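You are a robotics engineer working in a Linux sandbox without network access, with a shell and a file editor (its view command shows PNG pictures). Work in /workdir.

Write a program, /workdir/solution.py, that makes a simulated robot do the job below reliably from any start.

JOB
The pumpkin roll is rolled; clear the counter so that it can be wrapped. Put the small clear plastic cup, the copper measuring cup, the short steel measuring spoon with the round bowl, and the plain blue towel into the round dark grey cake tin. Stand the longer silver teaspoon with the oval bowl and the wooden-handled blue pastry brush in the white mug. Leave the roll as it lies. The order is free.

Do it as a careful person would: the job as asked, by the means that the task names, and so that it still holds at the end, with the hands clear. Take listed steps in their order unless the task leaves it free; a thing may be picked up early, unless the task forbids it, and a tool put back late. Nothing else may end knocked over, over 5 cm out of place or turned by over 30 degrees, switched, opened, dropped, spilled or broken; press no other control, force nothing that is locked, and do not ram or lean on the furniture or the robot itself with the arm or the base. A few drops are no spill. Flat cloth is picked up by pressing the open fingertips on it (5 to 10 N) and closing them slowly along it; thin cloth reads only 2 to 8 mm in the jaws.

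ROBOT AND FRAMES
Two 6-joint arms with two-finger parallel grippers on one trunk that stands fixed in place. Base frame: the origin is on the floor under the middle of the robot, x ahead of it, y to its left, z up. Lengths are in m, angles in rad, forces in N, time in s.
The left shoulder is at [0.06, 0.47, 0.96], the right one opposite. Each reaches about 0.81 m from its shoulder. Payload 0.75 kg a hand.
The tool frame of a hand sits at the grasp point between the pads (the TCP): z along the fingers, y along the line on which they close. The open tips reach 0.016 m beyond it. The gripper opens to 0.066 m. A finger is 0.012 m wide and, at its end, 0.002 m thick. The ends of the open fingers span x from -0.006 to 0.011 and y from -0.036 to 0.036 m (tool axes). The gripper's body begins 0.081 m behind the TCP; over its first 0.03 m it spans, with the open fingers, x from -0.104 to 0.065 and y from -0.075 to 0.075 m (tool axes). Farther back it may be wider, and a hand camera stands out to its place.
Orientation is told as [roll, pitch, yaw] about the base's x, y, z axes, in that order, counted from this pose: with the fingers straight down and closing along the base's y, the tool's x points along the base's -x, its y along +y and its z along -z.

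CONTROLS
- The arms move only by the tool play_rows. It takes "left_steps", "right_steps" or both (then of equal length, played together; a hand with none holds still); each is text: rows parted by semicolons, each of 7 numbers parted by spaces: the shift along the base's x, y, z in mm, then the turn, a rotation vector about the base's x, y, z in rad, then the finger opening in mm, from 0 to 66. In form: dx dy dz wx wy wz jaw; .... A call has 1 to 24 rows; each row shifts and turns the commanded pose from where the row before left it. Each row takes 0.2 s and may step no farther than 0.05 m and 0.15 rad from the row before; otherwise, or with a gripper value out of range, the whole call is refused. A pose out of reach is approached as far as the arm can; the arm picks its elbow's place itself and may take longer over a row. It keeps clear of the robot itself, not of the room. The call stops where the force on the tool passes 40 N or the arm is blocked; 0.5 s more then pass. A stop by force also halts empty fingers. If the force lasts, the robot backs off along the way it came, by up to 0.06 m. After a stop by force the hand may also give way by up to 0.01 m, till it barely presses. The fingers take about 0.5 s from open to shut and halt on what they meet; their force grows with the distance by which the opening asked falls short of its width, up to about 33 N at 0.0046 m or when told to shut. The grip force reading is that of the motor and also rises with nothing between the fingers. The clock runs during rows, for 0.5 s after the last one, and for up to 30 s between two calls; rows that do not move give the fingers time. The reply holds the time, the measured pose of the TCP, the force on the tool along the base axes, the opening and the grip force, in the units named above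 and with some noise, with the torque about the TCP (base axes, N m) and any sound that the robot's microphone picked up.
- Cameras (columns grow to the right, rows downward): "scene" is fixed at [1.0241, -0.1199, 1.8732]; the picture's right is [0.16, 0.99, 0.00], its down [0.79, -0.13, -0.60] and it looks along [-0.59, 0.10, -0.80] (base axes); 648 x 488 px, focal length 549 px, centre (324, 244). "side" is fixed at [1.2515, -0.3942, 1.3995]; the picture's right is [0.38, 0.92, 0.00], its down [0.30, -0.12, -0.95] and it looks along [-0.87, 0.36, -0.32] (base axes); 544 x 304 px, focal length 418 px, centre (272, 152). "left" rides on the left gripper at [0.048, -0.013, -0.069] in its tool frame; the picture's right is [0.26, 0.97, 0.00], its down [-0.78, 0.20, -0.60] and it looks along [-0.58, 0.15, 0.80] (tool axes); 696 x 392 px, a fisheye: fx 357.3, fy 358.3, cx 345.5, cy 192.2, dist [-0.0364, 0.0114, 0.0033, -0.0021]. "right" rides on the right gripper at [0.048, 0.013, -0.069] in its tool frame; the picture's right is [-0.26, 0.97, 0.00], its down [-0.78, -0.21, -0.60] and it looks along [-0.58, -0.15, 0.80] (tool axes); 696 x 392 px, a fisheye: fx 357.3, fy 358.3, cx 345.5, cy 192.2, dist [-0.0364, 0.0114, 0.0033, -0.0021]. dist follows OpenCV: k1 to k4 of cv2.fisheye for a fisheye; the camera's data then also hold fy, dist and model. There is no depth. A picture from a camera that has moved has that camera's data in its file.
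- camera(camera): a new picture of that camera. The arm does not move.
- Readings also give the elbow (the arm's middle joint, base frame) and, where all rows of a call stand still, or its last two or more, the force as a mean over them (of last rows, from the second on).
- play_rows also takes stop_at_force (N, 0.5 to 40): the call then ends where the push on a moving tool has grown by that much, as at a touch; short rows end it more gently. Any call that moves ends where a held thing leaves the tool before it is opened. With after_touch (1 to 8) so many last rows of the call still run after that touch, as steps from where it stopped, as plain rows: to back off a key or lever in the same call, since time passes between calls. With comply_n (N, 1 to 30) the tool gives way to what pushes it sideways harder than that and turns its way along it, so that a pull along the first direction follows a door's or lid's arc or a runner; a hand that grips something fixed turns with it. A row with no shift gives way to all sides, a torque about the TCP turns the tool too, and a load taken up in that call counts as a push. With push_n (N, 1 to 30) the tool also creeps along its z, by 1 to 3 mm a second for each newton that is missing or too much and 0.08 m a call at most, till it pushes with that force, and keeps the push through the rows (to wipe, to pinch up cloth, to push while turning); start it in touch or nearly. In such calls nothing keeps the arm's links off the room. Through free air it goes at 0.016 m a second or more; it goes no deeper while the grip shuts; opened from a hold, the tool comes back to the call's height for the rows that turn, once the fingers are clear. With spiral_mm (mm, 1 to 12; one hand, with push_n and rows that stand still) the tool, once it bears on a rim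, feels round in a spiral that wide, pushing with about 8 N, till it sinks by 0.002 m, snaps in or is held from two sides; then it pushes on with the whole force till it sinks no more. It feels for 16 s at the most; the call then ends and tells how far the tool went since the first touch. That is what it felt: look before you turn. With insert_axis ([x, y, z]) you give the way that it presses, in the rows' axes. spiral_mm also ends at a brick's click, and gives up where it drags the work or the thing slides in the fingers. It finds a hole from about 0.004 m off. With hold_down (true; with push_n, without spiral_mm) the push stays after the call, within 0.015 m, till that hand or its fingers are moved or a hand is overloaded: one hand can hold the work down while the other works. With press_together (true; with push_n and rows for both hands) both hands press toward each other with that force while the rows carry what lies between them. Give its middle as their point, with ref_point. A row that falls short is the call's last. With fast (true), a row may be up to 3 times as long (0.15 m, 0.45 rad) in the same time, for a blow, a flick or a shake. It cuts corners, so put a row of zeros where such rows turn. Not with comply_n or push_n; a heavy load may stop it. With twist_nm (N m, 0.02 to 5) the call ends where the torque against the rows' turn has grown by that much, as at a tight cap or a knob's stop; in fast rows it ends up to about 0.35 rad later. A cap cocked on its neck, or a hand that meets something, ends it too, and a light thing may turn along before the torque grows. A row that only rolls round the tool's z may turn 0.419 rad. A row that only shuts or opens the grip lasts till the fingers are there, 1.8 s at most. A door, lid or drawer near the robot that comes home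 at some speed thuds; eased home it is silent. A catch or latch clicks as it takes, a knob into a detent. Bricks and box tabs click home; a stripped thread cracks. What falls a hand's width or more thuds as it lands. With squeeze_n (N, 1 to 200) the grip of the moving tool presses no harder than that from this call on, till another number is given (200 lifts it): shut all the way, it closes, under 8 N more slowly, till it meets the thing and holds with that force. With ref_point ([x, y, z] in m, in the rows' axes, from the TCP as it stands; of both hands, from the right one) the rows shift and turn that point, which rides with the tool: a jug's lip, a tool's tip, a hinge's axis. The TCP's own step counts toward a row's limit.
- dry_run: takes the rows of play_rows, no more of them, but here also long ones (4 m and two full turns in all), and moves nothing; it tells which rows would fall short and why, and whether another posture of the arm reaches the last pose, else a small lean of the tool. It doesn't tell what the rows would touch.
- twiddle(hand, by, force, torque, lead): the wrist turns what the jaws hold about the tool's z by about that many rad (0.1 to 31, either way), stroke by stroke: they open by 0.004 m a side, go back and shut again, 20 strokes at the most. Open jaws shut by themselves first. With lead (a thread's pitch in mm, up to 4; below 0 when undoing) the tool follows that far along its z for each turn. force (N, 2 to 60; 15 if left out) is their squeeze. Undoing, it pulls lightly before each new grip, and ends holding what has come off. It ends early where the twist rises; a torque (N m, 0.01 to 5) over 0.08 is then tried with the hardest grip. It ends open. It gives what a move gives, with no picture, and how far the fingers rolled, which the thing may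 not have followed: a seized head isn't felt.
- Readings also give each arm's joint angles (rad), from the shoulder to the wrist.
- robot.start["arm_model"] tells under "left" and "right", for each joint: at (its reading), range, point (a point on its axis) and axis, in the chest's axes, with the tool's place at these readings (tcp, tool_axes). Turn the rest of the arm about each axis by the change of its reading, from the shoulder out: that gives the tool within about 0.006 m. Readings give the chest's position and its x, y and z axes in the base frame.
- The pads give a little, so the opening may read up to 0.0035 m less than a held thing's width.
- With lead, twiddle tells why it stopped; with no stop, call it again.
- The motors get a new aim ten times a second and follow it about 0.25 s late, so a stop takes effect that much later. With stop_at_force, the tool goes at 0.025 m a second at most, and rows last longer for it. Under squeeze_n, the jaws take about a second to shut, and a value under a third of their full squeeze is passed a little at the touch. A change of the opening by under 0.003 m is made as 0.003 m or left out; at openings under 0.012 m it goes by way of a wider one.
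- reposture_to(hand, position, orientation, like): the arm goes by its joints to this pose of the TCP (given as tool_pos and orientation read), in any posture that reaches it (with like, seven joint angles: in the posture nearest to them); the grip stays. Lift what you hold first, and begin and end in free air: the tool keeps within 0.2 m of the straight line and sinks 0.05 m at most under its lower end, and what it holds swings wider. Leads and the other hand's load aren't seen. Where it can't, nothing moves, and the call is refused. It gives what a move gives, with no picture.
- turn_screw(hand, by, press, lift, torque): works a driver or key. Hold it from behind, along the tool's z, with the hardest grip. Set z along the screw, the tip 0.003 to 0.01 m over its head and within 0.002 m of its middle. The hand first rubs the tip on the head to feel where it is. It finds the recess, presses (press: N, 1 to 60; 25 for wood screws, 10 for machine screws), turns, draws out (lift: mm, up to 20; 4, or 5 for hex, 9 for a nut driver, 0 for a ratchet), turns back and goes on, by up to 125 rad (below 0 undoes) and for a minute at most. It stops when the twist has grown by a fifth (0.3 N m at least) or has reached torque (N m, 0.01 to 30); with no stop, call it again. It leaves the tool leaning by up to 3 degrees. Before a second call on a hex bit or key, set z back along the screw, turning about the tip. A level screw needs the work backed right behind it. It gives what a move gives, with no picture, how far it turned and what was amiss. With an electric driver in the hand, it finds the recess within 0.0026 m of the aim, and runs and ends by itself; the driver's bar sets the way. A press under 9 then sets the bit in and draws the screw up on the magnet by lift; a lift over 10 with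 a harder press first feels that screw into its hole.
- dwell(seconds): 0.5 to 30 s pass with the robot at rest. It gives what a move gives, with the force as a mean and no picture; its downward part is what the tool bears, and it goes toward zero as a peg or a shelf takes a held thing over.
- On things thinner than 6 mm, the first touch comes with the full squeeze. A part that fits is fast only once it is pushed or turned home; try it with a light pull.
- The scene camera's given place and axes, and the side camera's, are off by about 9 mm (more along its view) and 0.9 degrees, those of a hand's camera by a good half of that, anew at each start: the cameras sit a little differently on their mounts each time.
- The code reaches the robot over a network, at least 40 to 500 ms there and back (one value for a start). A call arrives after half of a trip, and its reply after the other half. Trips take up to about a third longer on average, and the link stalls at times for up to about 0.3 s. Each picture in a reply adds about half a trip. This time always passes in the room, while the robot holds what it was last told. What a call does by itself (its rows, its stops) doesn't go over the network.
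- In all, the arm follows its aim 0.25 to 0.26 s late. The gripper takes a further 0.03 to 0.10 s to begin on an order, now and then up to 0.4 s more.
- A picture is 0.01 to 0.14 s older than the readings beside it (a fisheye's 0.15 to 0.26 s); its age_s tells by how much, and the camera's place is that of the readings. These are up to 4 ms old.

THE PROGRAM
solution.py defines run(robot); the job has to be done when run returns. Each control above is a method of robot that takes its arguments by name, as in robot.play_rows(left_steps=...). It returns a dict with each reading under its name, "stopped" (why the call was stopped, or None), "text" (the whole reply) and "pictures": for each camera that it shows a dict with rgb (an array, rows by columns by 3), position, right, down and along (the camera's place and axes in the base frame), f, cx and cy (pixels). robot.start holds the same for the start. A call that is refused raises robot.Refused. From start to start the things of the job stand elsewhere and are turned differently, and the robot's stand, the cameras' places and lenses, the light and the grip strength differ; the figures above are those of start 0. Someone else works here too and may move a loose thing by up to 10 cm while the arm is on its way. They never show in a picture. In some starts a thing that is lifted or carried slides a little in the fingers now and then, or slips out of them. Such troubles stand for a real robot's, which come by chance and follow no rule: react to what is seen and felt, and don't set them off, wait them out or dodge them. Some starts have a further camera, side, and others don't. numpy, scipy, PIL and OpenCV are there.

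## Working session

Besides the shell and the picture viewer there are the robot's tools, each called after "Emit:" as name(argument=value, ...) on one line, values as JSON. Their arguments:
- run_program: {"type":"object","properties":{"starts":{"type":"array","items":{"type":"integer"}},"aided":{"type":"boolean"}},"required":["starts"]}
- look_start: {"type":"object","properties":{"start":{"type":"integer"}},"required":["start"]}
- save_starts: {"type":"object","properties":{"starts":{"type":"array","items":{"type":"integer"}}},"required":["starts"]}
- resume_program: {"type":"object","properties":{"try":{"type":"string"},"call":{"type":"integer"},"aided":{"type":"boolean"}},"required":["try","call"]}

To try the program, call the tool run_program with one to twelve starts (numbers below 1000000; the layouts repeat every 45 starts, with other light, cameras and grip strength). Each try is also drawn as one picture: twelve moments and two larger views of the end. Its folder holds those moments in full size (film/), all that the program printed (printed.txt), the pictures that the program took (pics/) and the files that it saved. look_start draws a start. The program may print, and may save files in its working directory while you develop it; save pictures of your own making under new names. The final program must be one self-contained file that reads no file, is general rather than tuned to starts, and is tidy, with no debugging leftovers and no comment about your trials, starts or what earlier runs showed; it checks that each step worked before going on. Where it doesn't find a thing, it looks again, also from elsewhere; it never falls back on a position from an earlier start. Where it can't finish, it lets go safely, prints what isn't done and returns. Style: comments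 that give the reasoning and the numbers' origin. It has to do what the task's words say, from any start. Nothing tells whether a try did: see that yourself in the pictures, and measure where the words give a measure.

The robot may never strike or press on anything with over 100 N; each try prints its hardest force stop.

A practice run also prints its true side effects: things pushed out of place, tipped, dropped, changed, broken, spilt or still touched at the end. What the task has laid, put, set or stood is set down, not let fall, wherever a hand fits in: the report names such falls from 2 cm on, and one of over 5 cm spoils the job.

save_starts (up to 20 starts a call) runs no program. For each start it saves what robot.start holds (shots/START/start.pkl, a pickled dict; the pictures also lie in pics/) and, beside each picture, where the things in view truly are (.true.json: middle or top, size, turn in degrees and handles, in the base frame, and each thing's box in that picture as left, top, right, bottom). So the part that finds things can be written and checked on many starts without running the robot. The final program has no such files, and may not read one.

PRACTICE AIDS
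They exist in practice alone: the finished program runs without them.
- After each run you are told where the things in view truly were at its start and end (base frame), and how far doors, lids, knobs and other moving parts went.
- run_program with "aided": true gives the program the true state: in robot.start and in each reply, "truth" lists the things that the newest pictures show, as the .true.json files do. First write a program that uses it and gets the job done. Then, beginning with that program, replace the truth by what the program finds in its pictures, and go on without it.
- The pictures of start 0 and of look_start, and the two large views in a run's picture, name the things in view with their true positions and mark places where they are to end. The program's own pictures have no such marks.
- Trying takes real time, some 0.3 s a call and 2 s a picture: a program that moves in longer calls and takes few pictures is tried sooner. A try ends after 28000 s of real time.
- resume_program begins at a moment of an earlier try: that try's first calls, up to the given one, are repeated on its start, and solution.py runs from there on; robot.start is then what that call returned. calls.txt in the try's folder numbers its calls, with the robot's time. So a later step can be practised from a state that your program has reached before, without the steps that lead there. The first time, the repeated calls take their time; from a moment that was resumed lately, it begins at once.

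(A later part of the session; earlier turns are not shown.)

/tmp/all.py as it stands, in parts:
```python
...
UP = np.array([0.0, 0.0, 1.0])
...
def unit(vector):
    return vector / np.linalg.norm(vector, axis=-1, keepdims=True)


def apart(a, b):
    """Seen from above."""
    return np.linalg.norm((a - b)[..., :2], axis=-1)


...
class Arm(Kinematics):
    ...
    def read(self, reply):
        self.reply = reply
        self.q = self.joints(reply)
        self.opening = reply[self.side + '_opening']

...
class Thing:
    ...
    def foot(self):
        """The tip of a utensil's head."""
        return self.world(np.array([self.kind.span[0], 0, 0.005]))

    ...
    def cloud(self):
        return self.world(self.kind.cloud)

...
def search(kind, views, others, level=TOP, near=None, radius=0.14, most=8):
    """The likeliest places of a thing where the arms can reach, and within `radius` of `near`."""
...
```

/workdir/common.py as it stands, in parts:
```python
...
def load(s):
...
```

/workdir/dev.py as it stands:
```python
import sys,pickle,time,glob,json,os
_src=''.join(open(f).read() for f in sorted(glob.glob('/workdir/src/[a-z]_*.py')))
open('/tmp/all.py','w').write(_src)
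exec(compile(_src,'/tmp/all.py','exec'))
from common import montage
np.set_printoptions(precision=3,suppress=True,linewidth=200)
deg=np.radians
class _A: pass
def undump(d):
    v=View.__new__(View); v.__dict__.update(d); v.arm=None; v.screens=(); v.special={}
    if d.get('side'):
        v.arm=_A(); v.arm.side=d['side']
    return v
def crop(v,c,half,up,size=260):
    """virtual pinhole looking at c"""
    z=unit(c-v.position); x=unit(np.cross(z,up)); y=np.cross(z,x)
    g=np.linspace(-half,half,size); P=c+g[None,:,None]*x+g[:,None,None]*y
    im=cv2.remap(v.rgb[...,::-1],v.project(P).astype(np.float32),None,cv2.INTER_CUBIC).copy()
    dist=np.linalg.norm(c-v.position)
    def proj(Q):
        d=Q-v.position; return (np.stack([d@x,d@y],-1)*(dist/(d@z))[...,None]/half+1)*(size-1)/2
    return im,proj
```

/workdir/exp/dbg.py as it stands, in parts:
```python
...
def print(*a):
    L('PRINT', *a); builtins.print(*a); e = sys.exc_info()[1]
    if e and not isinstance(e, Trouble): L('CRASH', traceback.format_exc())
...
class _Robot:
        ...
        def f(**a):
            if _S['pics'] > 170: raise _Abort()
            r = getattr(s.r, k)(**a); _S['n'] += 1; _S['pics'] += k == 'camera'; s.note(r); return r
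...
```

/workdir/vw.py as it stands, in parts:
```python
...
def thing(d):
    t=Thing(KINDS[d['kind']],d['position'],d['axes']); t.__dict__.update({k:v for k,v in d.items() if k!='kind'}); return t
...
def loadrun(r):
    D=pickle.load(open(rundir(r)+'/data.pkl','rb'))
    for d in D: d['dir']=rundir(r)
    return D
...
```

View /tmp/m.png

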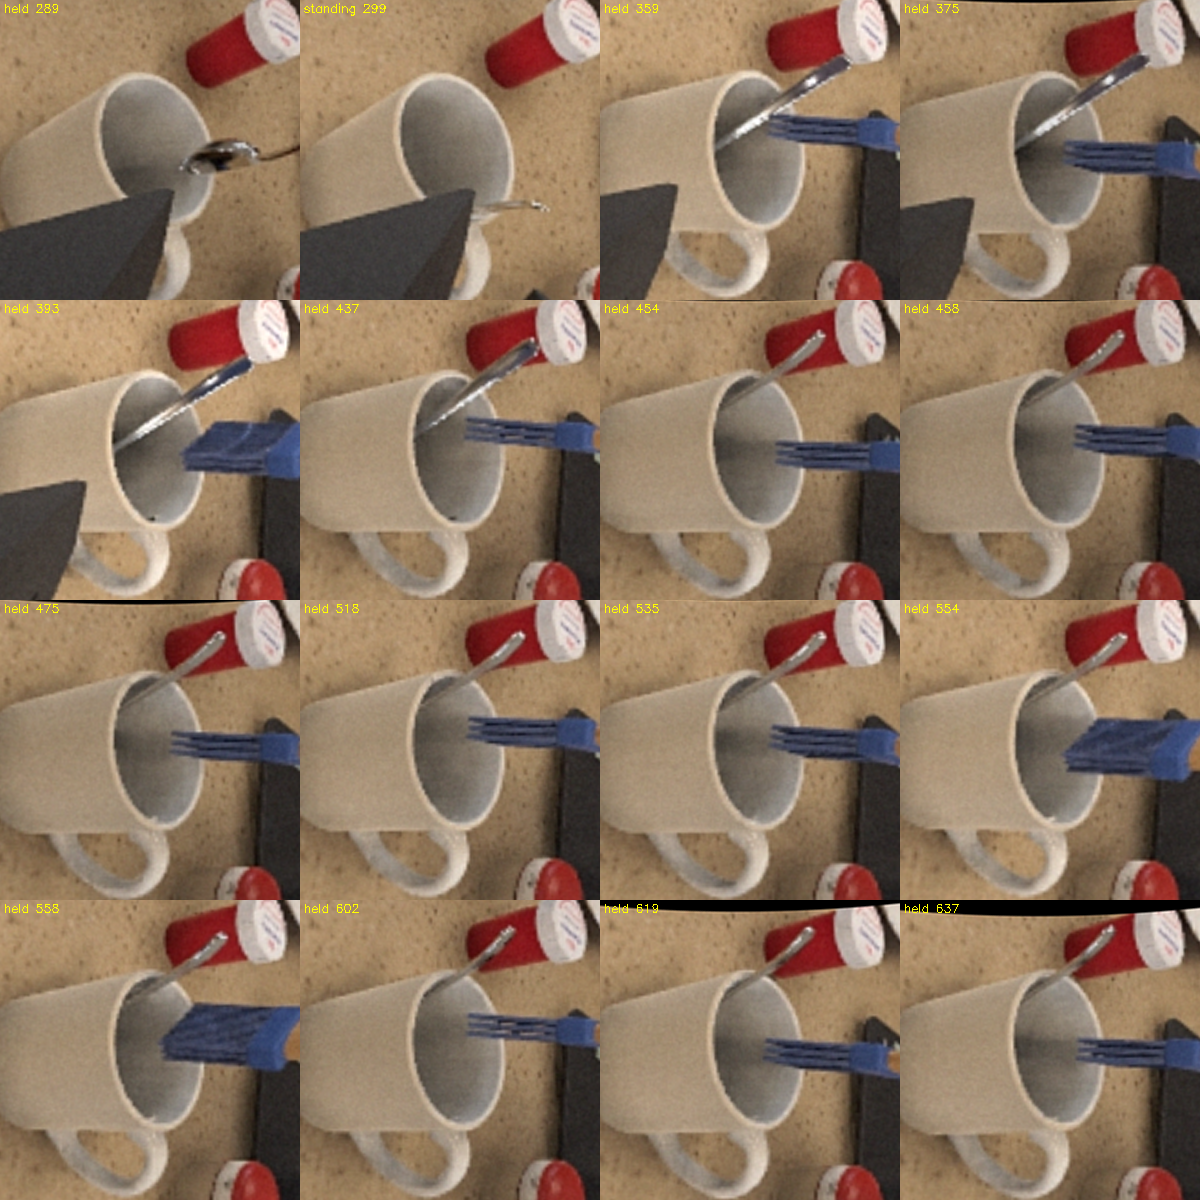

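```bash
cd /workdir && cat src/g_see.py
```

```text
# ---------------------------------------------------------------- finding things

def ramp(value, zero, one):
    return np.clip((value - zero) / (one - zero), 0, 1)


def shades(view):
    """Pictures of warmth (log of red over blue), light (log of brightness) and redness. The first
    two are taken relative to the counter nearby, which cancels exposure, colour cast and glare."""
    rgb = blur(view.rgb.astype(np.float32), 0.7) + 4
    both = np.dstack([np.log(rgb[..., 0] / rgb[..., 2]), np.log(rgb.mean(-1))])
    small = cv2.resize(both, None, fx=.25, fy=.25)
    # Most of what is bright and beige below the camera is counter; glare only makes it paler.
    below = view.rays(4 * np.dstack(np.indices(small.shape[:2])[::-1])) @ view.axes[2] < -0.4
    beige = below & (view.clear[::4, ::4] > 0) & (np.abs(small[..., 0] - 0.65) < 0.45)
    beige = np.vstack([small[beige], (0.43, 5.0)])
    counter = np.float32(np.percentile(beige[beige[:, 1] > np.percentile(beige[:, 1], 90) - 0.4], 60, 0))
    small, local = small - counter, np.zeros_like(small)
    for _ in range(3):
        alike = (np.abs(small - local) < (0.07, 0.3)).all(-1).astype(np.float32)
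        local = blur(small * alike[..., None], 4) / (blur(alike, 4)[..., None] + 0.03)
    warmth, light = cv2.split(both - counter - cv2.resize(local, rgb.shape[1::-1]))
    return warmth, light, ramp(rgb[..., 1] ** 2 / rgb[..., 0] / rgb[..., 2], 0.8, 0.6)


def pale(warmth, least=-0.035, full=-0.1):
    """Cooler than the counter, but not blue. In warm light, what mirrors it is hardly cooler."""
    return ramp(warmth, least, full) * ramp(warmth, -0.6, -0.42)


# Measured warmth and light: clear cup -0.22, 0; mug -0.24, -0.15; steel -0.22, -0.3;
# tin -0.29, -0.8; brush under -0.55; towel -1, -0.3; wood 0.27, -0.1; copper 0.5, -0.35;
# floor 0.35, -1; the robot's grey trunk -0.5 to -0.3.
COLOURS = {
    'blue': lambda warmth, light, red: ramp(warmth, -0.42, -0.6),
    'cloth': lambda warmth, light, red: ramp(warmth, -0.55, -0.75),
    'grey': lambda warmth, light, red: pale(warmth) * ramp(light, -0.45, -0.2),
    'steel': lambda warmth, light, red: pale(warmth) * ramp(blur(light, 2), -1.2, -0.7),
    'pale': lambda warmth, light, red: pale(warmth, -0.04, -0.2),
    'white': lambda warmth, light, red: pale(warmth, -0.04, -0.2) * ramp(light, -0.9, -0.5),
    'dark': lambda warmth, light, red: pale(warmth, 0, -0.12) * ramp(light, 0, -0.35),
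    'wood': lambda warmth, light, red: ramp(warmth, 0.07, 0.22) * ramp(light, -0.6, -0.35),
    'copper': lambda warmth, light, red: ramp(warmth, 0.15, 0.42) * ramp(light, -1.1, -0.75) * (1 - red),
    'floor': lambda warmth, light, red: ramp(light, -0.3, -0.6) * (1 - red),
    'bare': lambda warmth, light, red: ramp(np.abs(warmth), 0.16, 0.08) * ramp(blur(light, 2), -0.8, -0.5)}


class Patch:
    """A view redrawn as a plain camera would see it that looks straight at `centre`.

    Each colour is less its mean within `soft`, so that its sum over a silhouette is the contrast
    along the silhouette's edge.
    """

    def __init__(self, view, centre, half, cell, soft, kind, others):
        self.eye, self.soft = view.position, soft / cell
        distance, along = np.linalg.norm(centre - self.eye), unit(centre - self.eye)
        right = unit(np.cross(view.axes[:, 1], along))
        self.axes = np.array([right, np.cross(along, right), along]).T
        self.focal, self.middle = distance / cell, int(half / cell)
        steps = np.arange(-self.middle, self.middle + 1) * cell
        pixels = view.project(centre + steps[:, None] * right + steps[:, None, None] * self.axes[:, 1])
        pixels = pixels.astype(np.float32)
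        self.clear = sample(view.clear, pixels)
        for hull in (hull for thing in others for hull in thing.hulls):
            if ((hull - self.eye) @ along).min() > 0.01:
                fill_hull(self.clear, self.project(hull), 0)
        self.clear = cv2.erode(self.clear, np.ones((3, 3))).astype(np.float32)
        self.contrast = {}
        for colour in kind.colours:
            image = sample(view.colour(colour), pixels)
            self.contrast[colour] = (image - masked_blur(image, self.clear, self.soft)) * self.clear
        # A pixel that covers 1.5 mm of the thing counts half as much as a fine one.
        self.weight = 1 / (1 + (distance / view.focal[0] / 0.0015) ** 2)

    def project(self, points):
        p = (points - self.eye) @ self.axes
        return p[..., :2] / p[..., 2:] * self.focal + self.middle

    def match(self, thing, shifts):
        """The contrast along the thing's edge for each shift, and what it would be at best in
        the part that can be seen and in all of it."""
        moves = self.project(thing.middle + shifts) - self.project(thing.middle)
        pad, found, best = int(np.abs(moves).max()) + 2, 0, np.zeros(2)
        for colour, hulls in thing.kind.colours.items():
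            outlines = [self.project(thing.world(hull)) for hull in hulls]
            corners = np.clip(np.vstack(outlines), pad, 2 * self.middle - pad - 1).astype(int)
            (left, top), (right, bottom) = corners.min(0), corners.max(0) + 2
            shape = np.zeros((bottom - top, right - left), np.float32)
            for outline in outlines:
                fill_hull(shape, outline - (left, top))
            sums = cv2.matchTemplate(self.contrast[colour][top - pad:bottom + pad, left - pad:right + pad],
                                     shape, cv2.TM_CCORR)
            found += sample(sums, (moves + pad).astype(np.float32)[None])[0]
            edge = shape * (1 - cv2.GaussianBlur(shape, (0, 0), self.soft, borderType=cv2.BORDER_CONSTANT))
            best += (edge * self.clear[top:bottom, left:right]).sum(), edge.sum()
        return self.weight * found, self.weight * best


def fit(poses, shifts, views, others, cell):
    """Of these poses of a thing, each with each shift, the one that the views bear out best.

    Its `score` is 1 for a perfect edge; `seen` is how many whole, sharp views' worth tell of it.
    """
    kind, corners = poses[0].kind, np.vstack([pose.world(pose.kind.cloud[:12]) for pose in poses])
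    centre = (corners.min(0) + corners.max(0)) / 2
    half = 1.2 * np.linalg.norm(corners - centre, axis=1).max() + np.abs(shifts).max() + 0.015
    patches = [Patch(view, centre, half, cell, 0.004, kind, others) for view in views]
    best, most = None, -np.inf
    for pose in poses:
        found, (visible, whole) = (sum(terms) for terms in zip(*(p.match(pose, shifts) for p in patches)))
        whole /= sum(patch.weight for patch in patches)
        # A stretch of edge speaks for the pose if it has more than a fifth of the full contrast.
        if found.max() - 0.2 * visible > most:
            best, most = pose.shifted(shifts[found.argmax()]), found.max() - 0.2 * visible
            best.score, best.seen = found.max() / (visible + 0.15 * whole), visible / whole
    return best


def plane(first, second, reach, step):
    """Shifts along two directions."""
    steps = np.arange(-reach, reach + step / 2, step)
    return np.stack(combinations(steps, steps), -1) @ np.array([first, second])


def showing(views, spot, count=4):
    """The views that show this spot best. Under 20 degrees of elevation they are of no use: the
    room is then behind a thing, and its walls mirror the counter."""
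    around = spot + plane(*np.eye(3)[:2], 0.02, 0.01)
    worth = [visibility(view, view.clear, around).mean() * ramp(unit(view.position - spot)[2], 0.35, 1)
             / (1 + (np.linalg.norm(view.position - spot) / view.focal[0] / 0.0015) ** 2)
             for view in views]
    return [views[i] for i in np.argsort(worth)[::-1][:count] if worth[i] > 0.02]


def refit(thing, views, others):
    """A lying thing's pose from a guess that is good to a few millimetres; None if out of sight."""
    views = showing(views, thing.cloud.mean(0))
    if not views:
        return None
    turns = np.arange(-5, 6) * 0.002 / thing.kind.radius * thing.kind.handled
    poses = [Thing.lying(thing.kind, thing.middle, thing.yaw + turn, thing.rest, thing.level)
             for turn in np.unique(turns)]
    return fit(poses, plane(*np.eye(3)[:2], 0.006, 0.0005), views, others, 0.001)


def against_tin(view, tin):
    """What shows through the tin's mouth. Against its dark, smooth floor grey is whatever is
    lighter, copper whatever is warmer, and steel whatever glints more than the picture's grain."""
    (warmth, light, _), view = view.shades, copy.copy(view)
    view.clear = view.clear & view.cover([tin.world(circle(TIN_RIM - TOP, TIN_INSIDE))])
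    if view.clear.any():
        copper = ramp(warmth, -0.1, 0.2)
        lighter = ramp(light - np.percentile(light[view.clear > 0], 70), 0, 0.35)
        glints = cv2.morphologyEx(blur(np.abs(light - blur(light, 1.2)), 1), cv2.MORPH_CLOSE, np.ones((9, 9)))
        steel = ramp(glints - np.percentile(glints[view.clear > 0], 30), 0.01, 0.05)
        view.special = {'grey': lighter * pale(warmth), 'copper': copper, 'steel': steel * (1 - copper)}
    return view


def changes(before, after, mug):
    """The later of two views from one place, with its colours standing for what has changed.
    Polished steel has no colour of its own in the air or in the mug, but it does show this way."""
    ratio = np.log(blur(np.float32(after.rgb), 0.8) + 15) - np.log(blur(np.float32(before.rgb), 0.8) + 15)
    # Exposure and shadows change broadly, and the median over 80 pixels takes that out.
    broad = cv2.medianBlur(np.uint8(np.clip(ratio[::4, ::4] * 100 + 128, 0, 255)), 21)
    ratio -= cv2.resize(np.float32(broad) / 100 - 1.28, ratio.shape[1::-1])
    view = copy.copy(after)
    changed, warmth = ramp(np.abs(ratio).max(-1), 0.05, 0.25), after.shades[0]
    view.special = {'steel': changed, 'wood': changed * ramp(warmth, -0.15, 0.05),
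                    'blue': changed * ramp(warmth, -0.2, -0.4)}
    wall = after.cover(mug.hulls[:1]) & (1 - after.cover(mug.hulls[1:2]))
    view.clear = before.clear & after.clear & (1 - wall)
    return view


def fit_held(held, tcp, axes, views):
    """Where a utensil in the fingers truly is: it can only have slid and turned between the pads.
    It may also have been taken far off the meant place, if it was moved at the last moment."""
    poses = [held.carried(tcp, axes @ about(1, turn)) for turn in sorted(np.arange(-0.6, 0.61, 0.015), key=abs)]
    best = fit(poses[:1], np.zeros((1, 3)), views, (), 0.001)
    near = fit(poses, plane(axes[:, 0], axes[:, 2], 0.015, 0.001), views, (), 0.001)
    far = fit(poses[:9], plane(best.axes[:, 0], best.axes[:, 2] / 10, 0.09, 0.003), views, (), 0.002)
    for other in near, far:
        # A true fit scores about 0.4. The less there is to see, the more a chance fit can gain.
        if other.score > 0.25 and (other.score - best.score) * other.seen > 0.06:
            best = other
    return best


def fit_standing(released, mug, views):
    """The pose of a utensil that was let go in the mug; None if it is not seen there. Its handle
    tips and swings until it rests on the rim or on the other utensil; its foot seldom slides."""
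    kind, rim = released.kind, np.r_[mug.middle[:2], MUG_RIM]
    foot, lean = np.r_[released.foot[:2], MUG_FLOOR], np.arctan2(*released.axes[1::-1, 0])
    for swings, slides in (np.arange(-2, 2.05, 0.1), [0]), (np.arange(-3, 3.2, 0.15), [-.028, -.014, .014]):
        choices = combinations(lean + swings, slides, (.018, .031), np.arange(6) * np.pi / 3)
        poses = [Thing(kind, *standing(kind, foot + slide * heading(way), rim + top * heading(way), spin))
                 for way, slide, top, spin in zip(*choices)]
        best = fit(poses, plane(*np.eye(3)[:2], 0.007, 0.001), views, (), 0.001)
        if best.score > 0.1:        # half of what a true fit scores
            return best
    return None


def colour_map(colour, views, others, grid, height):
    """How well the views agree on this colour at this height, and their weight, as maps."""
    total = weights = 0
    for view in views:
        clear = view.clear & (1 - view.cover(hull for thing in others for hull in thing.hulls))
        pixels = grid.pixels(view, height)
        weight = sample(clear, pixels) / (1 + (grid.footprint(view, height) / 0.0015) ** 2)
        total, weights = total + weight * sample(view.colour(colour), pixels), weights + weight
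    return (total / (weights + 1e-3)).astype(np.float32), weights


def search(kind, views, others, level=TOP, near=None, radius=0.14, most=8):
    """The likeliest places of a thing where the arms can reach, and within `radius` of `near`."""
    grid = Grid(*(WORK_AREA if near is None else (near - 0.14, near + 0.14)), 0.002)
    colour, (head, *_) = kind.parts[0]
    size = np.ptp(head, axis=0)
    image, weights = colour_map(colour, views, others, grid, level + max(size[2] / 2, size[2] - 0.015))
    # Blobs as large as the thing's bowl or head.
    sigma, mask = size[:2].mean() / 3 / grid.cell, (weights > 0.05).astype(np.float32)
    blobs = (blur(image * mask, sigma) - masked_blur(image, mask, 2 * sigma) * blur(mask, sigma))
    blobs *= blur((weights / (weights + 0.2)).astype(np.float32), sigma)
    blobs *= np.min([apart(grid.points(), shoulder) for shoulder in SHOULDER.values()], 0) < 0.85
    if near is not None:
        blobs *= apart(grid.points(), near) < radius
    peaks = np.argwhere((blobs == cv2.dilate(blobs, np.ones((11, 11)))) & (blobs > 0.02))
    yaws = np.arange(0, 2 * np.pi if kind.handled else 0.01, min(0.014 / kind.radius, 0.3))
    found = []
    for spot in grid.at(peaks[np.argsort(-blobs[tuple(peaks.T)])[:most]]):
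        poses = [Thing.lying(kind, spot, yaw, rest, level)
                 for rest in range(len(kind.rests)) for yaw in yaws]
        shown = showing(views, poses[0].middle)
        if shown:
            rough = fit(poses, plane(*np.eye(3)[:2], 0.004 + size[0] / 4, 0.002), shown, others, 0.002)
            found.append(refit(rough, views, others) or rough)
    return sorted(found, key=lambda thing: -thing.score)


def find_towel(views, others, height=TOP):
    """Points on the largest blue patch at this height, one for each 4 square millimetres; None if
    it is too small. Even crumpled the towel covers twice the 20 cm2 of the brush's head."""
    grid = Grid(*WORK_AREA, 0.002)
    image, weights = colour_map('cloth', views, others, grid, height + 0.004)
    blue = cv2.morphologyEx(np.uint8((image > 0.45) & (weights > 0.03)), cv2.MORPH_OPEN, np.ones((5, 5)))
    _, labels = cv2.connectedComponents(blue)
    sizes = np.bincount(labels.ravel(), blue.ravel()) * grid.cell ** 2
    return grid.at(np.argwhere(labels == sizes.argmax()), height) if sizes.max() > 0.004 else None


def towel_lies(towel, views, others):
    """Whether what the views show of these points is still blue; a shift of 25 mm bares a seventh."""
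    grid = Grid(towel.min(0) - 0.01, towel.max(0) + 0.01, 0.002)
    image, weights = colour_map('cloth', views, others, grid, TOP + 0.004)
    cells = tuple(np.round(grid.index(towel)).astype(int).T)
    return (image[cells] < 0.4)[weights[cells] > 0.03].sum() <= (weights[cells] > 0.03).sum() / 7


COUNTER = Grid((0.2, -0.9), (1.0, 1.0), 0.008)


def bare_counter(views):
    return colour_map('bare', views, (), COUNTER, TOP)[0] > 0.6


def find_slab(views):
    """The map of the counter's extent. Colour does not tell it from a floor that shines, but only
    at its height do the speckles of different views coincide."""
    grid = Grid(*WORK_AREA)
    total, power, count = sum(np.float32([band, band ** 2, mask])
                              for band, mask in (speckles(view, grid) for view in views))
    agreement = blur(total ** 2 - power, 8) / (blur((count - 1) * power, 8) + 1)
    # It is about 0.5 on the counter and 0 elsewhere. Closing fills in what lies under things.
    slab = np.uint8(sample(agreement, np.float32(grid.index(COUNTER.points())[..., ::-1])) > 0.2)
    slab = cv2.morphologyEx(slab, cv2.MORPH_OPEN, np.ones((3, 3)))
    slab = cv2.morphologyEx(slab, cv2.MORPH_CLOSE, cv2.getStructuringElement(cv2.MORPH_ELLIPSE, (13, 13)))
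    return cv2.erode(slab, np.ones((3, 3))) > 0        # the blur has widened it by a cell


def clutter(views, slab, known):
    """A field around whatever stands on the counter besides these clouds: all space above it
    through which no camera sees bare counter or, beyond its edge, the dark floor."""
    # The edge is taken to run straight on where too little of it has been seen.
    seen = np.flatnonzero(slab.sum(0) > 15)
    edge = COUNTER.at(np.c_[slab.argmax(0)[seen], seen])

    def beyond(points):
        return points[..., 0] < np.interp(points[..., 1], edge[:, 1], edge[:, 0])

    backdrops = []
    for view in views:
        rays = view.rays(2 * np.dstack(np.indices(view.clear[::2, ::2].shape)[::-1])) @ view.axes.T
        floor = beyond(view.position + rays * (TOP - view.position[2]) / np.minimum(rays[..., 2:], -0.01))
        floor = cv2.resize(np.float32(floor), view.clear.shape[::-1])
        backdrops.append(view.clear & (blur(view.colour('bare') + floor * view.colour('floor'), 2) > 0.7))
    vacant = np.zeros(COUNTER.shape, np.uint8)
    for cloud in known:
        fill_hull(vacant, COUNTER.index(cloud)[:, ::-1])
    vacant = (cv2.dilate(vacant, np.ones((5, 5))) > 0) | (COUNTER.points()[..., 0] < 0.3)
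    heights = np.zeros(COUNTER.shape)
    for height in np.arange(0.01, 0.4, 0.01):
        points = COUNTER.points(TOP + height)
        # A polished base mirrors the counter and passes for bare, so only from 50 mm on must
        # there be something below.
        taken = ~vacant if height < 0.055 else (heights > height - 0.015) & ~(beyond(points) & (height > 0.085))
        for view, backdrop in zip(views, backdrops):
            taken &= visibility(view, backdrop, points) == 0
        # What is under 24 mm across is a groove or a speck, and what is over twice as high as
        # wide is a blind spot of the cameras.
        across = 1 + 2 * max(1, int(height / 4 / COUNTER.cell))
        heights[cv2.morphologyEx(np.uint8(taken), cv2.MORPH_OPEN, np.ones((across, across))) > 0] = height
    return Field(np.vstack([COUNTER.at(np.argwhere(heights >= height), TOP + height)
                            for height in np.unique(heights)[1:]]), COUNTER.cell, 0.008)
```

```bash
cd /workdir && sed -n 1,150p src/c_cam.py
```

```text
# ---------------------------------------------------------------- pictures

class View:
    """One picture with its lens and, after calibration, its true pose. `arm` carries the camera;
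    `screens` are hulls of what stood in its way."""

    def __init__(self, picture, arm=None, screens=()):
        self.rgb, self.screens = picture['rgb'], screens
        self.focal = np.array([picture['f'], picture.get('fy', picture['f'])])
        self.centre = np.array([picture['cx'], picture['cy']])
        self.dist = np.array(picture['dist']) if picture.get('model') == 'fisheye' else None
        u, _, vt = np.linalg.svd(np.array([picture['right'], picture['down'], picture['along']]).T)
        self.mount = np.array(picture['position'], float), u @ vt
        self.arm = arm
        if arm:
            self.q, self.opening = arm.q.copy(), arm.opening
            tcp, axes = arm.nominal(self.q)
            self.mount = (self.mount[0] - tcp) @ axes, axes.T @ self.mount[1]
        self.nudge = np.zeros(6)        # shift and turn of this one picture
        self.special = {}               # pictures of colours that are told in another way than usual
        self.place()

    def pose_with(self, errors):
        position, axes = self.mount
        if self.arm:
            _, _, tcp, tool = self.arm.chain(self.q, errors)
            position, axes = tcp + tool @ (position + errors[12:15]), tool @ rot(errors[15:]) @ axes
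        return position + self.nudge[:3], rot(self.nudge[3:]) @ axes

    def place(self):
        self.position, self.axes = self.pose_with(self.arm.errors if self.arm else None)

    def stretch(self, angle):
        """The fisheye's radius in the picture over the angle off its axis."""
        a, k = np.minimum(angle, 1.4) ** 2, self.dist
        return 1 + a * (k[0] + a * (k[1] + a * (k[2] + a * k[3])))

    def project(self, points):
        p = (points - self.position) @ self.axes
        if self.dist is None:
            return p[..., :2] / np.maximum(p[..., 2:], 1e-3) * self.focal + self.centre
        radius = np.hypot(p[..., :1], p[..., 1:2]) + 1e-12
        angle = np.arctan2(radius, p[..., 2:])
        return p[..., :2] * (angle * self.stretch(angle) / radius) * self.focal + self.centre

    def rays(self, pixels):
        """Unit directions in the camera's own axes."""
        p = (pixels - self.centre) / self.focal
        if self.dist is None:
            return unit(np.concatenate([p, np.ones_like(p[..., :1])], -1))
        radius = np.linalg.norm(p, axis=-1, keepdims=True) + 1e-12
        angle = radius
        for _ in range(6):
            angle = radius / self.stretch(angle)
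        return np.concatenate([p * np.sin(angle) / radius, np.cos(angle)], -1)

    def cover(self, parts):
        """The mask of the pixels that these convex clusters of points cover."""
        mask = np.zeros(self.rgb.shape[:2], np.uint8)
        for part in parts:
            if ((part - self.position) @ self.axes[:, 2]).min() > 0:
                fill_hull(mask, self.project(part))
        return mask

    @cached_property
    def shades(self):
        return shades(self)

    def colour(self, name):
        """A picture of how well each pixel has this colour, from 0 to 1."""
        return self.special[name] if name in self.special else COLOURS[name](*self.shades)

    @cached_property
    def clear(self):
        return self.unblocked() & (1 - self.cover(self.screens))

    def unblocked(self):
        """The mask of the pixels that show the room, not the hand's own fingers."""
        mask = np.zeros(self.rgb.shape[:2], np.uint8)
        if self.arm:
            tcp, axes = self.arm.pose(self.q)
            fingers = tcp + finger_points(self.opening, np.linspace(.016, -.072, 23)) @ axes.T
            mask = self.cover(finger[i:i + 2].reshape(-1, 3) for i in range(22)
                              for finger in fingers.reshape(2, 23, 6, 3))
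            # The lens leaves the corners black.
            mask |= cv2.circle(np.ones_like(mask), tuple(self.centre.astype(int)), 365, 0, -1)
        return cv2.erode(1 - mask, np.ones((11, 11)), borderValue=0)


def fill_hull(image, pixels, value=1):
    corners = np.round(np.clip(pixels, -4000, 4000) * 16).astype(np.int32)
    cv2.fillConvexPoly(image, cv2.convexHull(corners), value, cv2.LINE_8, 4)


class Grid:
    """A map of part of the counter from above: rows run along x, columns along y."""

    COARSE = 8      # pixel places are smooth, so they are worked out for every eighth cell only

    def __init__(self, low, high, cell=0.001):
        self.low, self.cell = np.array(low[:2], float), cell
        size = (np.array(high[:2]) - self.low) / cell / self.COARSE
        self.shape = tuple(int(n) * self.COARSE for n in np.ceil(size))

    def points(self, z=TOP, every=1):
        x, y = (self.low[i] + (np.arange(0, self.shape[i], every) + (every - 1) / 2) * self.cell
                for i in (0, 1))
        return np.stack(np.broadcast_arrays(x[:, None], y[None], z), -1)

    def at(self, index, z=TOP):
        xy = self.low + np.asarray(index) * self.cell
        return np.concatenate([xy, np.full(xy.shape[:-1] + (1,), z)], -1)

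    def index(self, points):
        return (points[..., :2] - self.low) / self.cell

    def enlarge(self, coarse):
        return cv2.resize(coarse.astype(np.float32), self.shape[::-1])

    def pixels(self, view, z=TOP):
        return self.enlarge(view.project(self.points(z, self.COARSE)))

    def footprint(self, view, z=TOP):
        """The length on the counter that one pixel of the view covers."""
        square = ((self.points(z, self.COARSE) - view.position) ** 2).sum(-1)
        return self.enlarge(square / max(view.position[2] - z, 0.01) / view.focal[0])


def blur(image, sigma):
    return cv2.GaussianBlur(image, (0, 0), sigma)


def masked_blur(image, mask, sigma):
    return blur(image * mask, sigma) / (blur(mask, sigma) + 1e-4)


def sample(image, pixels):
    return cv2.remap(image, pixels, None, cv2.INTER_LINEAR)


# ---------------------------------------------------------------- calibration

# The counter is speckled and flat. Matching its speckles between pictures ties all cameras
# together, and the hands' pictures then tell the errors of the arms to within a millimetre.

WORK_AREA = (0.2, -0.48), (0.9, 0.8)      # what the two arms reach of the counter, with a margin


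def speckles(view, grid):
```

```bash
cd /workdir && cat > t_snag2.py <<'EOF'
from vw import *
import re
for r in sorted(glob.glob('runs/0[23]*')):
    if not os.path.exists(r+'/data.pkl') or int(r[5:8])<26: continue
    D=pickle.load(open(r+'/data.pkl','rb')); log=open(r+'/out.txt').read().splitlines()
    reach=[(int(l[1:4]),[float(x) for x in re.search(r'miss \[(.*?)\]',l).group(1).split()]) for l in log if 'reach miss' in l]
    H=[d for d in D if d['tag']=='held' and d['fit']['kind']=='pastry brush' and 'teaspoon' in d['stowed']]
    for d,nx in zip(H,H[1:]+[None]):
        re_=[x for x in reach if x[0]>d['n']]
        if not re_ or (nx and nx['n']<re_[0][0]) or 'teaspoon' not in d['truth']: continue
        T={k:thing(t) for k,t in d['things'].items()}; m=T['mug'].middle; ts=T['teaspoon']; f=thing(d['fit']); tr=d['truth']['teaspoon']
        c=np.array(tr['centre']); bb=(ts.cloud.min(0)+ts.cloud.max(0))/2
        u=unit((c-m)*(1,1,0)); v=np.cross(UP,u); foot=f.foot-m
        print(r[5:],d['n'],'z %5.1f'%re_[0][1][2],'| tea z %.0f r %2.0f tilt %3d age %2d belief off %2.0f'%(c[2]*1000,1000*apart(c,m),tr['tilt'],d['n']-tr['n'],1000*apart(c,bb)),'| foot along %3.0f across %3.0f'%(1000*foot@u,1000*abs(foot@v)),'width-dir angle %2.0f'%np.degrees(np.arccos(abs(unit(f.axes[:,1]*(1,1,0))@u))), 'lean along %.2f across %.2f'%(f.axes[:,0]@u,f.axes[:,0]@v*np.sign(foot@v)))
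EOF
python t_snag2.py; grep -h "shut opening" runs/0[23]*/out.txt | awk '{print $(NF-2)}' | awk '$1<12' | sort -g | uniq -c | awk '{printf "%s:%s ", $2,$1}'
```

```text
026_start12 257 z  -0.7 | tea z 985 r 21 tilt  92 age  0 belief off 12 | foot along -10 across   9 width-dir angle 19 lean along 0.06 across 0.14
026_start18 242 z  -0.8 | tea z 984 r 28 tilt  74 age  0 belief off  3 | foot along  -7 across   3 width-dir angle 90 lean along -0.11 across -0.02
026_start27 204 z  -1.2 | tea z 983 r 29 tilt  73 age  0 belief off 36 | foot along  -7 across   6 width-dir angle 68 lean along -0.11 across -0.05
026_start29 234 z  -1.2 | tea z 983 r 26 tilt  73 age  0 belief off 15 | foot along   6 across  12 width-dir angle  6 lean along -0.24 across 0.03
026_start30 250 z  30.0 | tea z 981 r 28 tilt 117 age  0 belief off  8 | foot along   8 across   6 width-dir angle 77 lean along 0.16 across -0.16
027_start0 274 z   1.6 | tea z 978 r 13 tilt  70 age  0 belief off  8 | foot along -10 across  12 width-dir angle 36 lean along 0.17 across -0.03
027_start20 246 z   0.8 | tea z 984 r 30 tilt  76 age  0 belief off  6 | foot along -10 across   2 width-dir angle 78 lean along 0.20 across 0.02
027_start23 202 z  37.6 | tea z 987 r 18 tilt  95 age  0 belief off  9 | foot along  -5 across   4 width-dir angle 50 lean along -0.06 across 0.11
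027_start23 220 z  37.9 | tea z 985 r 28 tilt 104 age  0 belief off 18 | foot along  -4 across   2 width-dir angle 46 lean along -0.01 across -0.12
027_start23 237 z  36.4 | tea z 985 r 27 tilt 106 age  0 belief off 18 | foot along   3 across   1 width-dir angle 43 lean along -0.03 across -0.12
027_start23 279 z  19.8 | tea z 984 r 26 tilt 108 age  0 belief off 17 | foot along  -5 across   3 width-dir angle 38 lean along -0.00 across 0.16
027_start23 297 z  32.3 | tea z 981 r 22 tilt 116 age  0 belief off 14 | foot along   5 across   3 width-dir angle 36 lean along -0.05 across 0.14
027_start23 313 z   8.8 | tea z 981 r 22 tilt 113 age  0 belief off 18 | foot along  -3 across   9 width-dir angle 69 lean along -0.15 across -0.04
027_start24 231 z  77.4 | tea z 977 r 14 tilt  68 age  0 belief off 10 | foot along -14 across  13 width-dir angle 29 lean along 0.11 across -0.01
027_start24 249 z  -1.0 | tea z 977 r 14 tilt  69 age  0 belief off  9 | foot along  -3 across   1 width-dir angle 47 lean along 0.06 across 0.08
027_start30 268 z  -0.7 | tea z 987 r 20 tilt  95 age  0 belief off  9 | foot along  -8 across   2 width-dir angle 68 lean along 0.25 across -0.11
027_start32 233 z  -2.0 | tea z 984 r 29 tilt  76 age  0 belief off  3 | foot along -11 across   5 width-dir angle 88 lean along 0.08 across -0.12
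027_start36 258 z  42.8 | tea z 980 r 15 tilt  65 age  0 belief off 41 | foot along   9 across   0 width-dir angle 79 lean along -0.19 across -0.01
027_start36 279 z  -1.0 | tea z 983 r 20 tilt  72 age  0 belief off 47 | foot along  -1 across   3 width-dir angle 80 lean along -0.17 across -0.02
033_start1 270 z  -0.1 | tea z 984 r 26 tilt  77 age  0 belief off  8 | foot along  -6 across   0 width-dir angle 83 lean along -0.10 across 0.08
033_start25 249 z  -1.8 | tea z 986 r 31 tilt 103 age  0 belief off  9 | foot along  -2 across  10 width-dir angle 57 lean along -0.11 across -0.09
033_start26 267 z   1.3 | tea z 985 r 29 tilt 106 age  0 belief off  5 | foot along -13 across   3 width-dir angle 76 lean along 0.11 across 0.09
033_start28 425 z   0.5 | tea z 987 r 22 tilt  95 age  0 belief off  9 | foot along -10 across   5 width-dir angle 88 lean along -0.02 across -0.12
033_start33 238 z   0.6 | tea z 983 r 26 tilt  74 age  0 belief off  7 | foot along  -9 across   0 width-dir angle 69 lean along 0.15 across 0.13
033_start37 252 z  -0.8 | tea z 984 r 32 tilt  76 age  0 belief off  2 | foot along -11 across   5 width-dir angle 63 lean along 0.23 across -0.13
033_start38 234 z  -1.3 | tea z 985 r 34 tilt  77 age  0 belief off  4 | foot along -10 across   8 width-dir angle 28 lean along 0.05 across -0.16
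033_start39 243 z  -0.3 | tea z 984 r 27 tilt  74 age  0 belief off  7 | foot along  -5 across   6 width-dir angle 61 lean along 0.14 across -0.08
034_start21 275 z   1.6 | tea z 979 r 17 tilt  67 age  0 belief off 29 | foot along  -4 across   1 width-dir angle 59 lean along 0.21 across 0.05
034_start24 245 z  -0.7 | tea z 977 r 14 tilt  61 age  0 belief off  8 | foot along   4 across  17 width-dir angle  9 lean along -0.03 across 0.04
034_start28 270 z   0.6 | tea z 987 r 19 tilt  95 age  0 belief off 13 | foot along  -4 across   2 width-dir angle 69 lean along 0.09 across -0.10
034_start31 291 z  42.4 | tea z 978 r  8 tilt  70 age  0 belief off 11 | foot along   2 across   8 width-dir angle 22 lean along -0.07 across 0.10
034_start31 307 z   2.1 | tea z 978 r  9 tilt  68 age  0 belief off 10 | foot along -10 across   5 width-dir angle 49 lean along 0.01 across 0.14
034_start39 275 z   0.2 | tea z 984 r 27 tilt  75 age  0 belief off  4 | foot along -11 across   1 width-dir angle 78 lean along 0.09 across -0.11
034_start6 288 z   0.8 | tea z 985 r 35 tilt  78 age  0 belief off 12 | foot along -13 across   4 width-dir angle 80 lean along 0.16 across -0.02
035_start21 449 z   0.7 | tea z 986 r 31 tilt 103 age  0 belief off  9 | foot along  -3 across   1 width-dir angle 89 lean along -0.15 across -0.07
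035_start30 308 z   0.6 | tea z 973 r 14 tilt 129 age  0 belief off  8 | foot along -13 across   3 width-dir angle 61 lean along 0.29 across -0.10
036_start100 319 z  43.2 | tea z 980 r 26 tilt  66 age  0 belief off 52 | foot along   8 across   1 width-dir angle 87 lean along -0.16 across -0.07
036_start100 341 z  -1.3 | tea z 983 r 29 tilt  71 age  0 belief off 55 | foot along   1 across   4 width-dir angle 87 lean along -0.16 across 0.01
036_start101 249 z  -1.2 | tea z 980 r 16 tilt  66 age  0 belief off 41 | foot along   9 across   4 width-dir angle 75 lean along -0.11 across -0.09
036_start102 335 z   3.8 | tea z 985 r 31 tilt 104 age  0 belief off  7 | foot along -11 across   0 width-dir angle 83 lean along 0.14 across -0.06
036_start103 277 z  42.4 | tea z 980 r 19 tilt  67 age  0 belief off 44 | foot along   6 across   4 width-dir angle 67 lean along -0.17 across -0.05
036_start103 298 z  -1.8 | tea z 984 r 24 tilt  74 age  0 belief off 49 | foot along   1 across   3 width-dir angle 74 lean along -0.14 across 0.00
036_start104 243 z  -0.9 | tea z 985 r 30 tilt 104 age  0 belief off  8 | foot along  -9 across   2 width-dir angle 85 lean along -0.11 across -0.01
036_start111 511 z   1.4 | tea z 985 r 30 tilt 104 age  0 belief off  6 | foot along -12 across   9 width-dir angle 54 lean along 0.18 across -0.01
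037_start100 359 z  57.4 | tea z 980 r 22 tilt  70 age  0 belief off 47 | foot along   5 across   5 width-dir angle 56 lean along -0.09 across -0.15
037_start100 375 z  37.8 | tea z 981 r 23 tilt  70 age  0 belief off 48 | foot along  -9 across   2 width-dir angle 62 lean along -0.07 across -0.15
037_start100 393 z  37.4 | tea z 981 r 23 tilt  69 age  0 belief off 47 | foot along   6 across   6 width-dir angle 21 lean along -0.11 across 0.10
037_start100 437 z  41.0 | tea z 980 r 23 tilt  76 age  0 belief off 49 | foot along   6 across   3 width-dir angle 74 lean along -0.17 across -0.09
037_start100 458 z  32.0 | tea z 979 r 25 tilt 120 age  0 belief off 50 | foot along   1 across   3 width-dir angle 87 lean along -0.15 across -0.06
037_start100 475 z  29.3 | tea z 979 r 25 tilt 120 age  0 belief off 50 | foot along  -1 across   4 width-dir angle 88 lean along -0.16 across 0.00
037_start100 518 z  37.0 | tea z 980 r 25 tilt 120 age  0 belief off 50 | foot along   6 across   2 width-dir angle 86 lean along -0.15 across -0.08
037_start100 535 z  36.0 | tea z 979 r 25 tilt 120 age  0 belief off 50 | foot along   2 across   0 width-dir angle 83 lean along -0.18 across 0.02
037_start100 558 z  38.3 | tea z 979 r 25 tilt 120 age  0 belief off 50 | foot along   9 across   8 width-dir angle 57 lean along -0.17 across -0.01
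037_start100 602 z  35.8 | tea z 980 r 26 tilt 119 age  0 belief off 50 | foot along   9 across   2 width-dir angle 76 lean along -0.19 across 0.03
037_start100 619 z  32.0 | tea z 980 r 26 tilt 119 age  0 belief off 50 | foot along  -4 across   1 width-dir angle 70 lean along -0.17 across 0.04
037_start100 637 z  31.2 | tea z 980 r 26 tilt 119 age  0 belief off 50 | foot along  -5 across   1 width-dir angle 73 lean along -0.15 across 0.02
037_start105 315 z  34.9 | tea z 981 r 19 tilt 108 age  0 belief off 43 | foot along   5 across   7 width-dir angle 51 lean along -0.15 across -0.00
037_start105 337 z  -0.9 | tea z 984 r 29 tilt  76 age  0 belief off  8 | foot along  -6 across   2 width-dir angle 80 lean along -0.10 across -0.07
037_start106 269 z   0.7 | tea z 984 r 22 tilt  75 age  0 belief off 10 | foot along  -6 across   2 width-dir angle 80 lean along -0.10 across 0.02
037_start108 285 z  -0.7 | tea z 984 r 26 tilt  74 age  0 belief off  5 | foot along  -6 across   3 width-dir angle 59 lean along 0.15 across -0.07
037_start109 238 z   0.2 | tea z 975 r 15 tilt  59 age  0 belief off  2 | foot along   3 across  14 width-dir angle  4 lean along -0.07 across 0.07
037_start156 411 z  34.3 | tea z 984 r 29 tilt 108 age  0 belief off  3 | foot along  14 across   6 width-dir angle 82 lean along -0.29 across -0.11
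037_start156 423 z  43.3 | tea z 984 r 30 tilt 107 age  0 belief off  4 | foot along  13 across   1 width-dir angle 84 lean along -0.24 across -0.08
037_start156 434 z   4.7 | tea z 984 r 30 tilt 107 age  0 belief off  4 | foot along  13 across   1 width-dir angle 80 lean along -0.22 across -0.09
0.0:8 3.6:2 3.9:1 4.2:1 4.3:2 4.4:5 4.5:3 4.6:7 4.7:4 4.8:2 5.3:1 5.9:4 6.0:8 6.1:1 6.2:5 6.3:2 6.4:4 6.5:7 6.6:2 6.7:2 6.8:6 6.9:3 7.0:14 7.1:3 7.2:4 7.3:6 7.4:2 7.5:3 7.7:4 7.8:3 7.9:1 8.0:1 8.1:3 8.2:1 8.5:1 9.0:1 
```

```bash
cd /workdir && cat > t_snag3.py <<'EOF'
from vw import *
for r in sys.argv[1:]:
    D=loadrun(r); S=[d for d in D if d['tag']=='standing' and d['fit']['kind']=='teaspoon'][-1]; m=thing(S['things']['mug']).middle
    H=[d for d in D if d['tag']=='held' and d['fit']['kind']=='teaspoon'][-1]; h=thing(H['fit'])
    a=[a for a in H['arms'].values() if a['held']][0]; z=unit(a['pose'][1][:,2]*(1,1,0)); B=np.array([z,np.cross(UP,z)])
    print(r,'foot',(B@(h.foot-m)*1000).round(),'lean',(B@h.axes[:,0]).round(2),'|',' '.join('%d:%s'%(d['truth']['teaspoon']['n'],(B@(np.array(d['truth']['teaspoon']['centre'])-m)*1000).round().astype(int)) for d in D if S['n']<=d['n']<S['n']+40))
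EOF
python t_snag3.py 027_start36 036_start100 036_start101 036_start103 037_start100 037_start105 037_start106 037_start108 037_start109 036_start102 036_start104 036_start111 034_start39 034_start6 034_start24 034_start31 033_start37 033_start38 033_start33 033_start26 033_start25 037_start156
```

```text
027_start36 foot [-10.   5.] lean [-0.14 -0.04] | 201:[-33   5] 210:[-33   5] 218:[-33   5] 225:[-33   5] 237:[-33   5]
036_start100 foot [-10.   3.] lean [-0.11 -0.02] | 259:[-24   3] 267:[-24   3] 275:[-24   3] 284:[-24   3] 295:[-24   3]
036_start101 foot [-10.  -1.] lean [-0.1   0.02] | 216:[-33  -5] 225:[-33  -5] 232:[-33  -5] 245:[-32  -5] 249:[15 -3]
036_start103 foot [-10.   2.] lean [-0.1  -0.01] | 214:[-32  -7] 223:[-32  -7] 230:[-32  -7] 239:[-32  -7] 250:[-32  -7]
037_start100 foot [-13.  -1.] lean [-0.09  0.03] | 299:[-25   1] 307:[-25   1] 315:[-25   1] 324:[-25   1] 335:[-25   1]
037_start105 foot [12. -4.] lean [ 0.18 -0.07] | 284:[-16 -10] 293:[-16 -10] 298:[-16 -10] 311:[-16 -10] 315:[-16 -10]
037_start106 foot [13. -2.] lean [0.12 0.03] | 210:[22  4] 219:[22  4] 226:[22  4] 235:[22  4] 246:[22  4]
037_start108 foot [10.  1.] lean [0.14 0.01] | 262:[25  4] 269:[25  4] 275:[25  4] 283:[25  4] 285:[25  4] 293:[26  7] 296:[26  7] 301:[26  7]
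037_start109 foot [-26.   1.] lean [ 0.18 -0.21] | 186:[14  3] 195:[14  3] 202:[14  3] 211:[14  3] 222:[14  3]
036_start102 foot [-9. -6.] lean [-0.13  0.02] | 279:[-31   2] 287:[-31   2] 294:[-31   2] 302:[-31   2] 313:[-31   2]
036_start104 foot [-10.   5.] lean [-0.11 -0.02] | 186:[-30   4] 195:[-30   4] 202:[-30   4] 210:[-30   4] 222:[-30   4]
036_start111 foot [-8. -3.] lean [-0.13  0.02] | 414:[-30  -1] 421:[-30  -1] 428:[-30  -1] 440:[-30  -1] 448:[-30  -1]
034_start39 foot [ 7. -3.] lean [0.13 0.03] | 246:[27  2] 254:[27  2] 259:[27  2] 271:[27  2] 275:[27  2] 285:[23 -5]
034_start6 foot [12.  2.] lean [ 0.11 -0.07] | 259:[34 -8] 267:[34 -8] 272:[34 -8] 284:[34 -8] 288:[34 -8] 298:[30 -6]
034_start24 foot [-19.  -1.] lean [ 0.05 -0.18] | 187:[14  0] 196:[14  0] 205:[14  0] 213:[14  0] 224:[14  0]
034_start31 foot [-18.  -1.] lean [0.08 0.21] | 183:[10  2] 192:[10  2] 200:[10  2] 213:[10  2] 221:[10  2]
033_start37 foot [ 9. -1.] lean [0.13 0.06] | 221:[31  4] 230:[31  4] 235:[31  4] 248:[31  4] 252:[31  4]
033_start38 foot [ 8. -3.] lean [0.14 0.02] | 205:[34  1] 213:[34  1] 218:[34  1] 230:[34  1] 234:[34  1] 244:[34  1]
033_start33 foot [ 5. -0.] lean [0.14 0.01] | 210:[26  1] 218:[26  1] 223:[26  1] 234:[26  1] 238:[26  1] 248:[23  2]
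033_start26 foot [-10.   5.] lean [-0.15 -0.03] | 211:[-29   5] 219:[-29   5] 226:[-29   5] 234:[-29   5] 245:[-29   5]
033_start25 foot [-14.  -2.] lean [-0.07 -0.  ] | 193:[-31  -3] 201:[-31  -3] 208:[-31  -3] 216:[-31  -3] 227:[-31  -3]
037_start156 foot [-9.  3.] lean [-0.13 -0.03] | 162:[-29   2] 170:[-29   2] 179:[-29   2] 188:[-29   2] 197:[-29   2]
```

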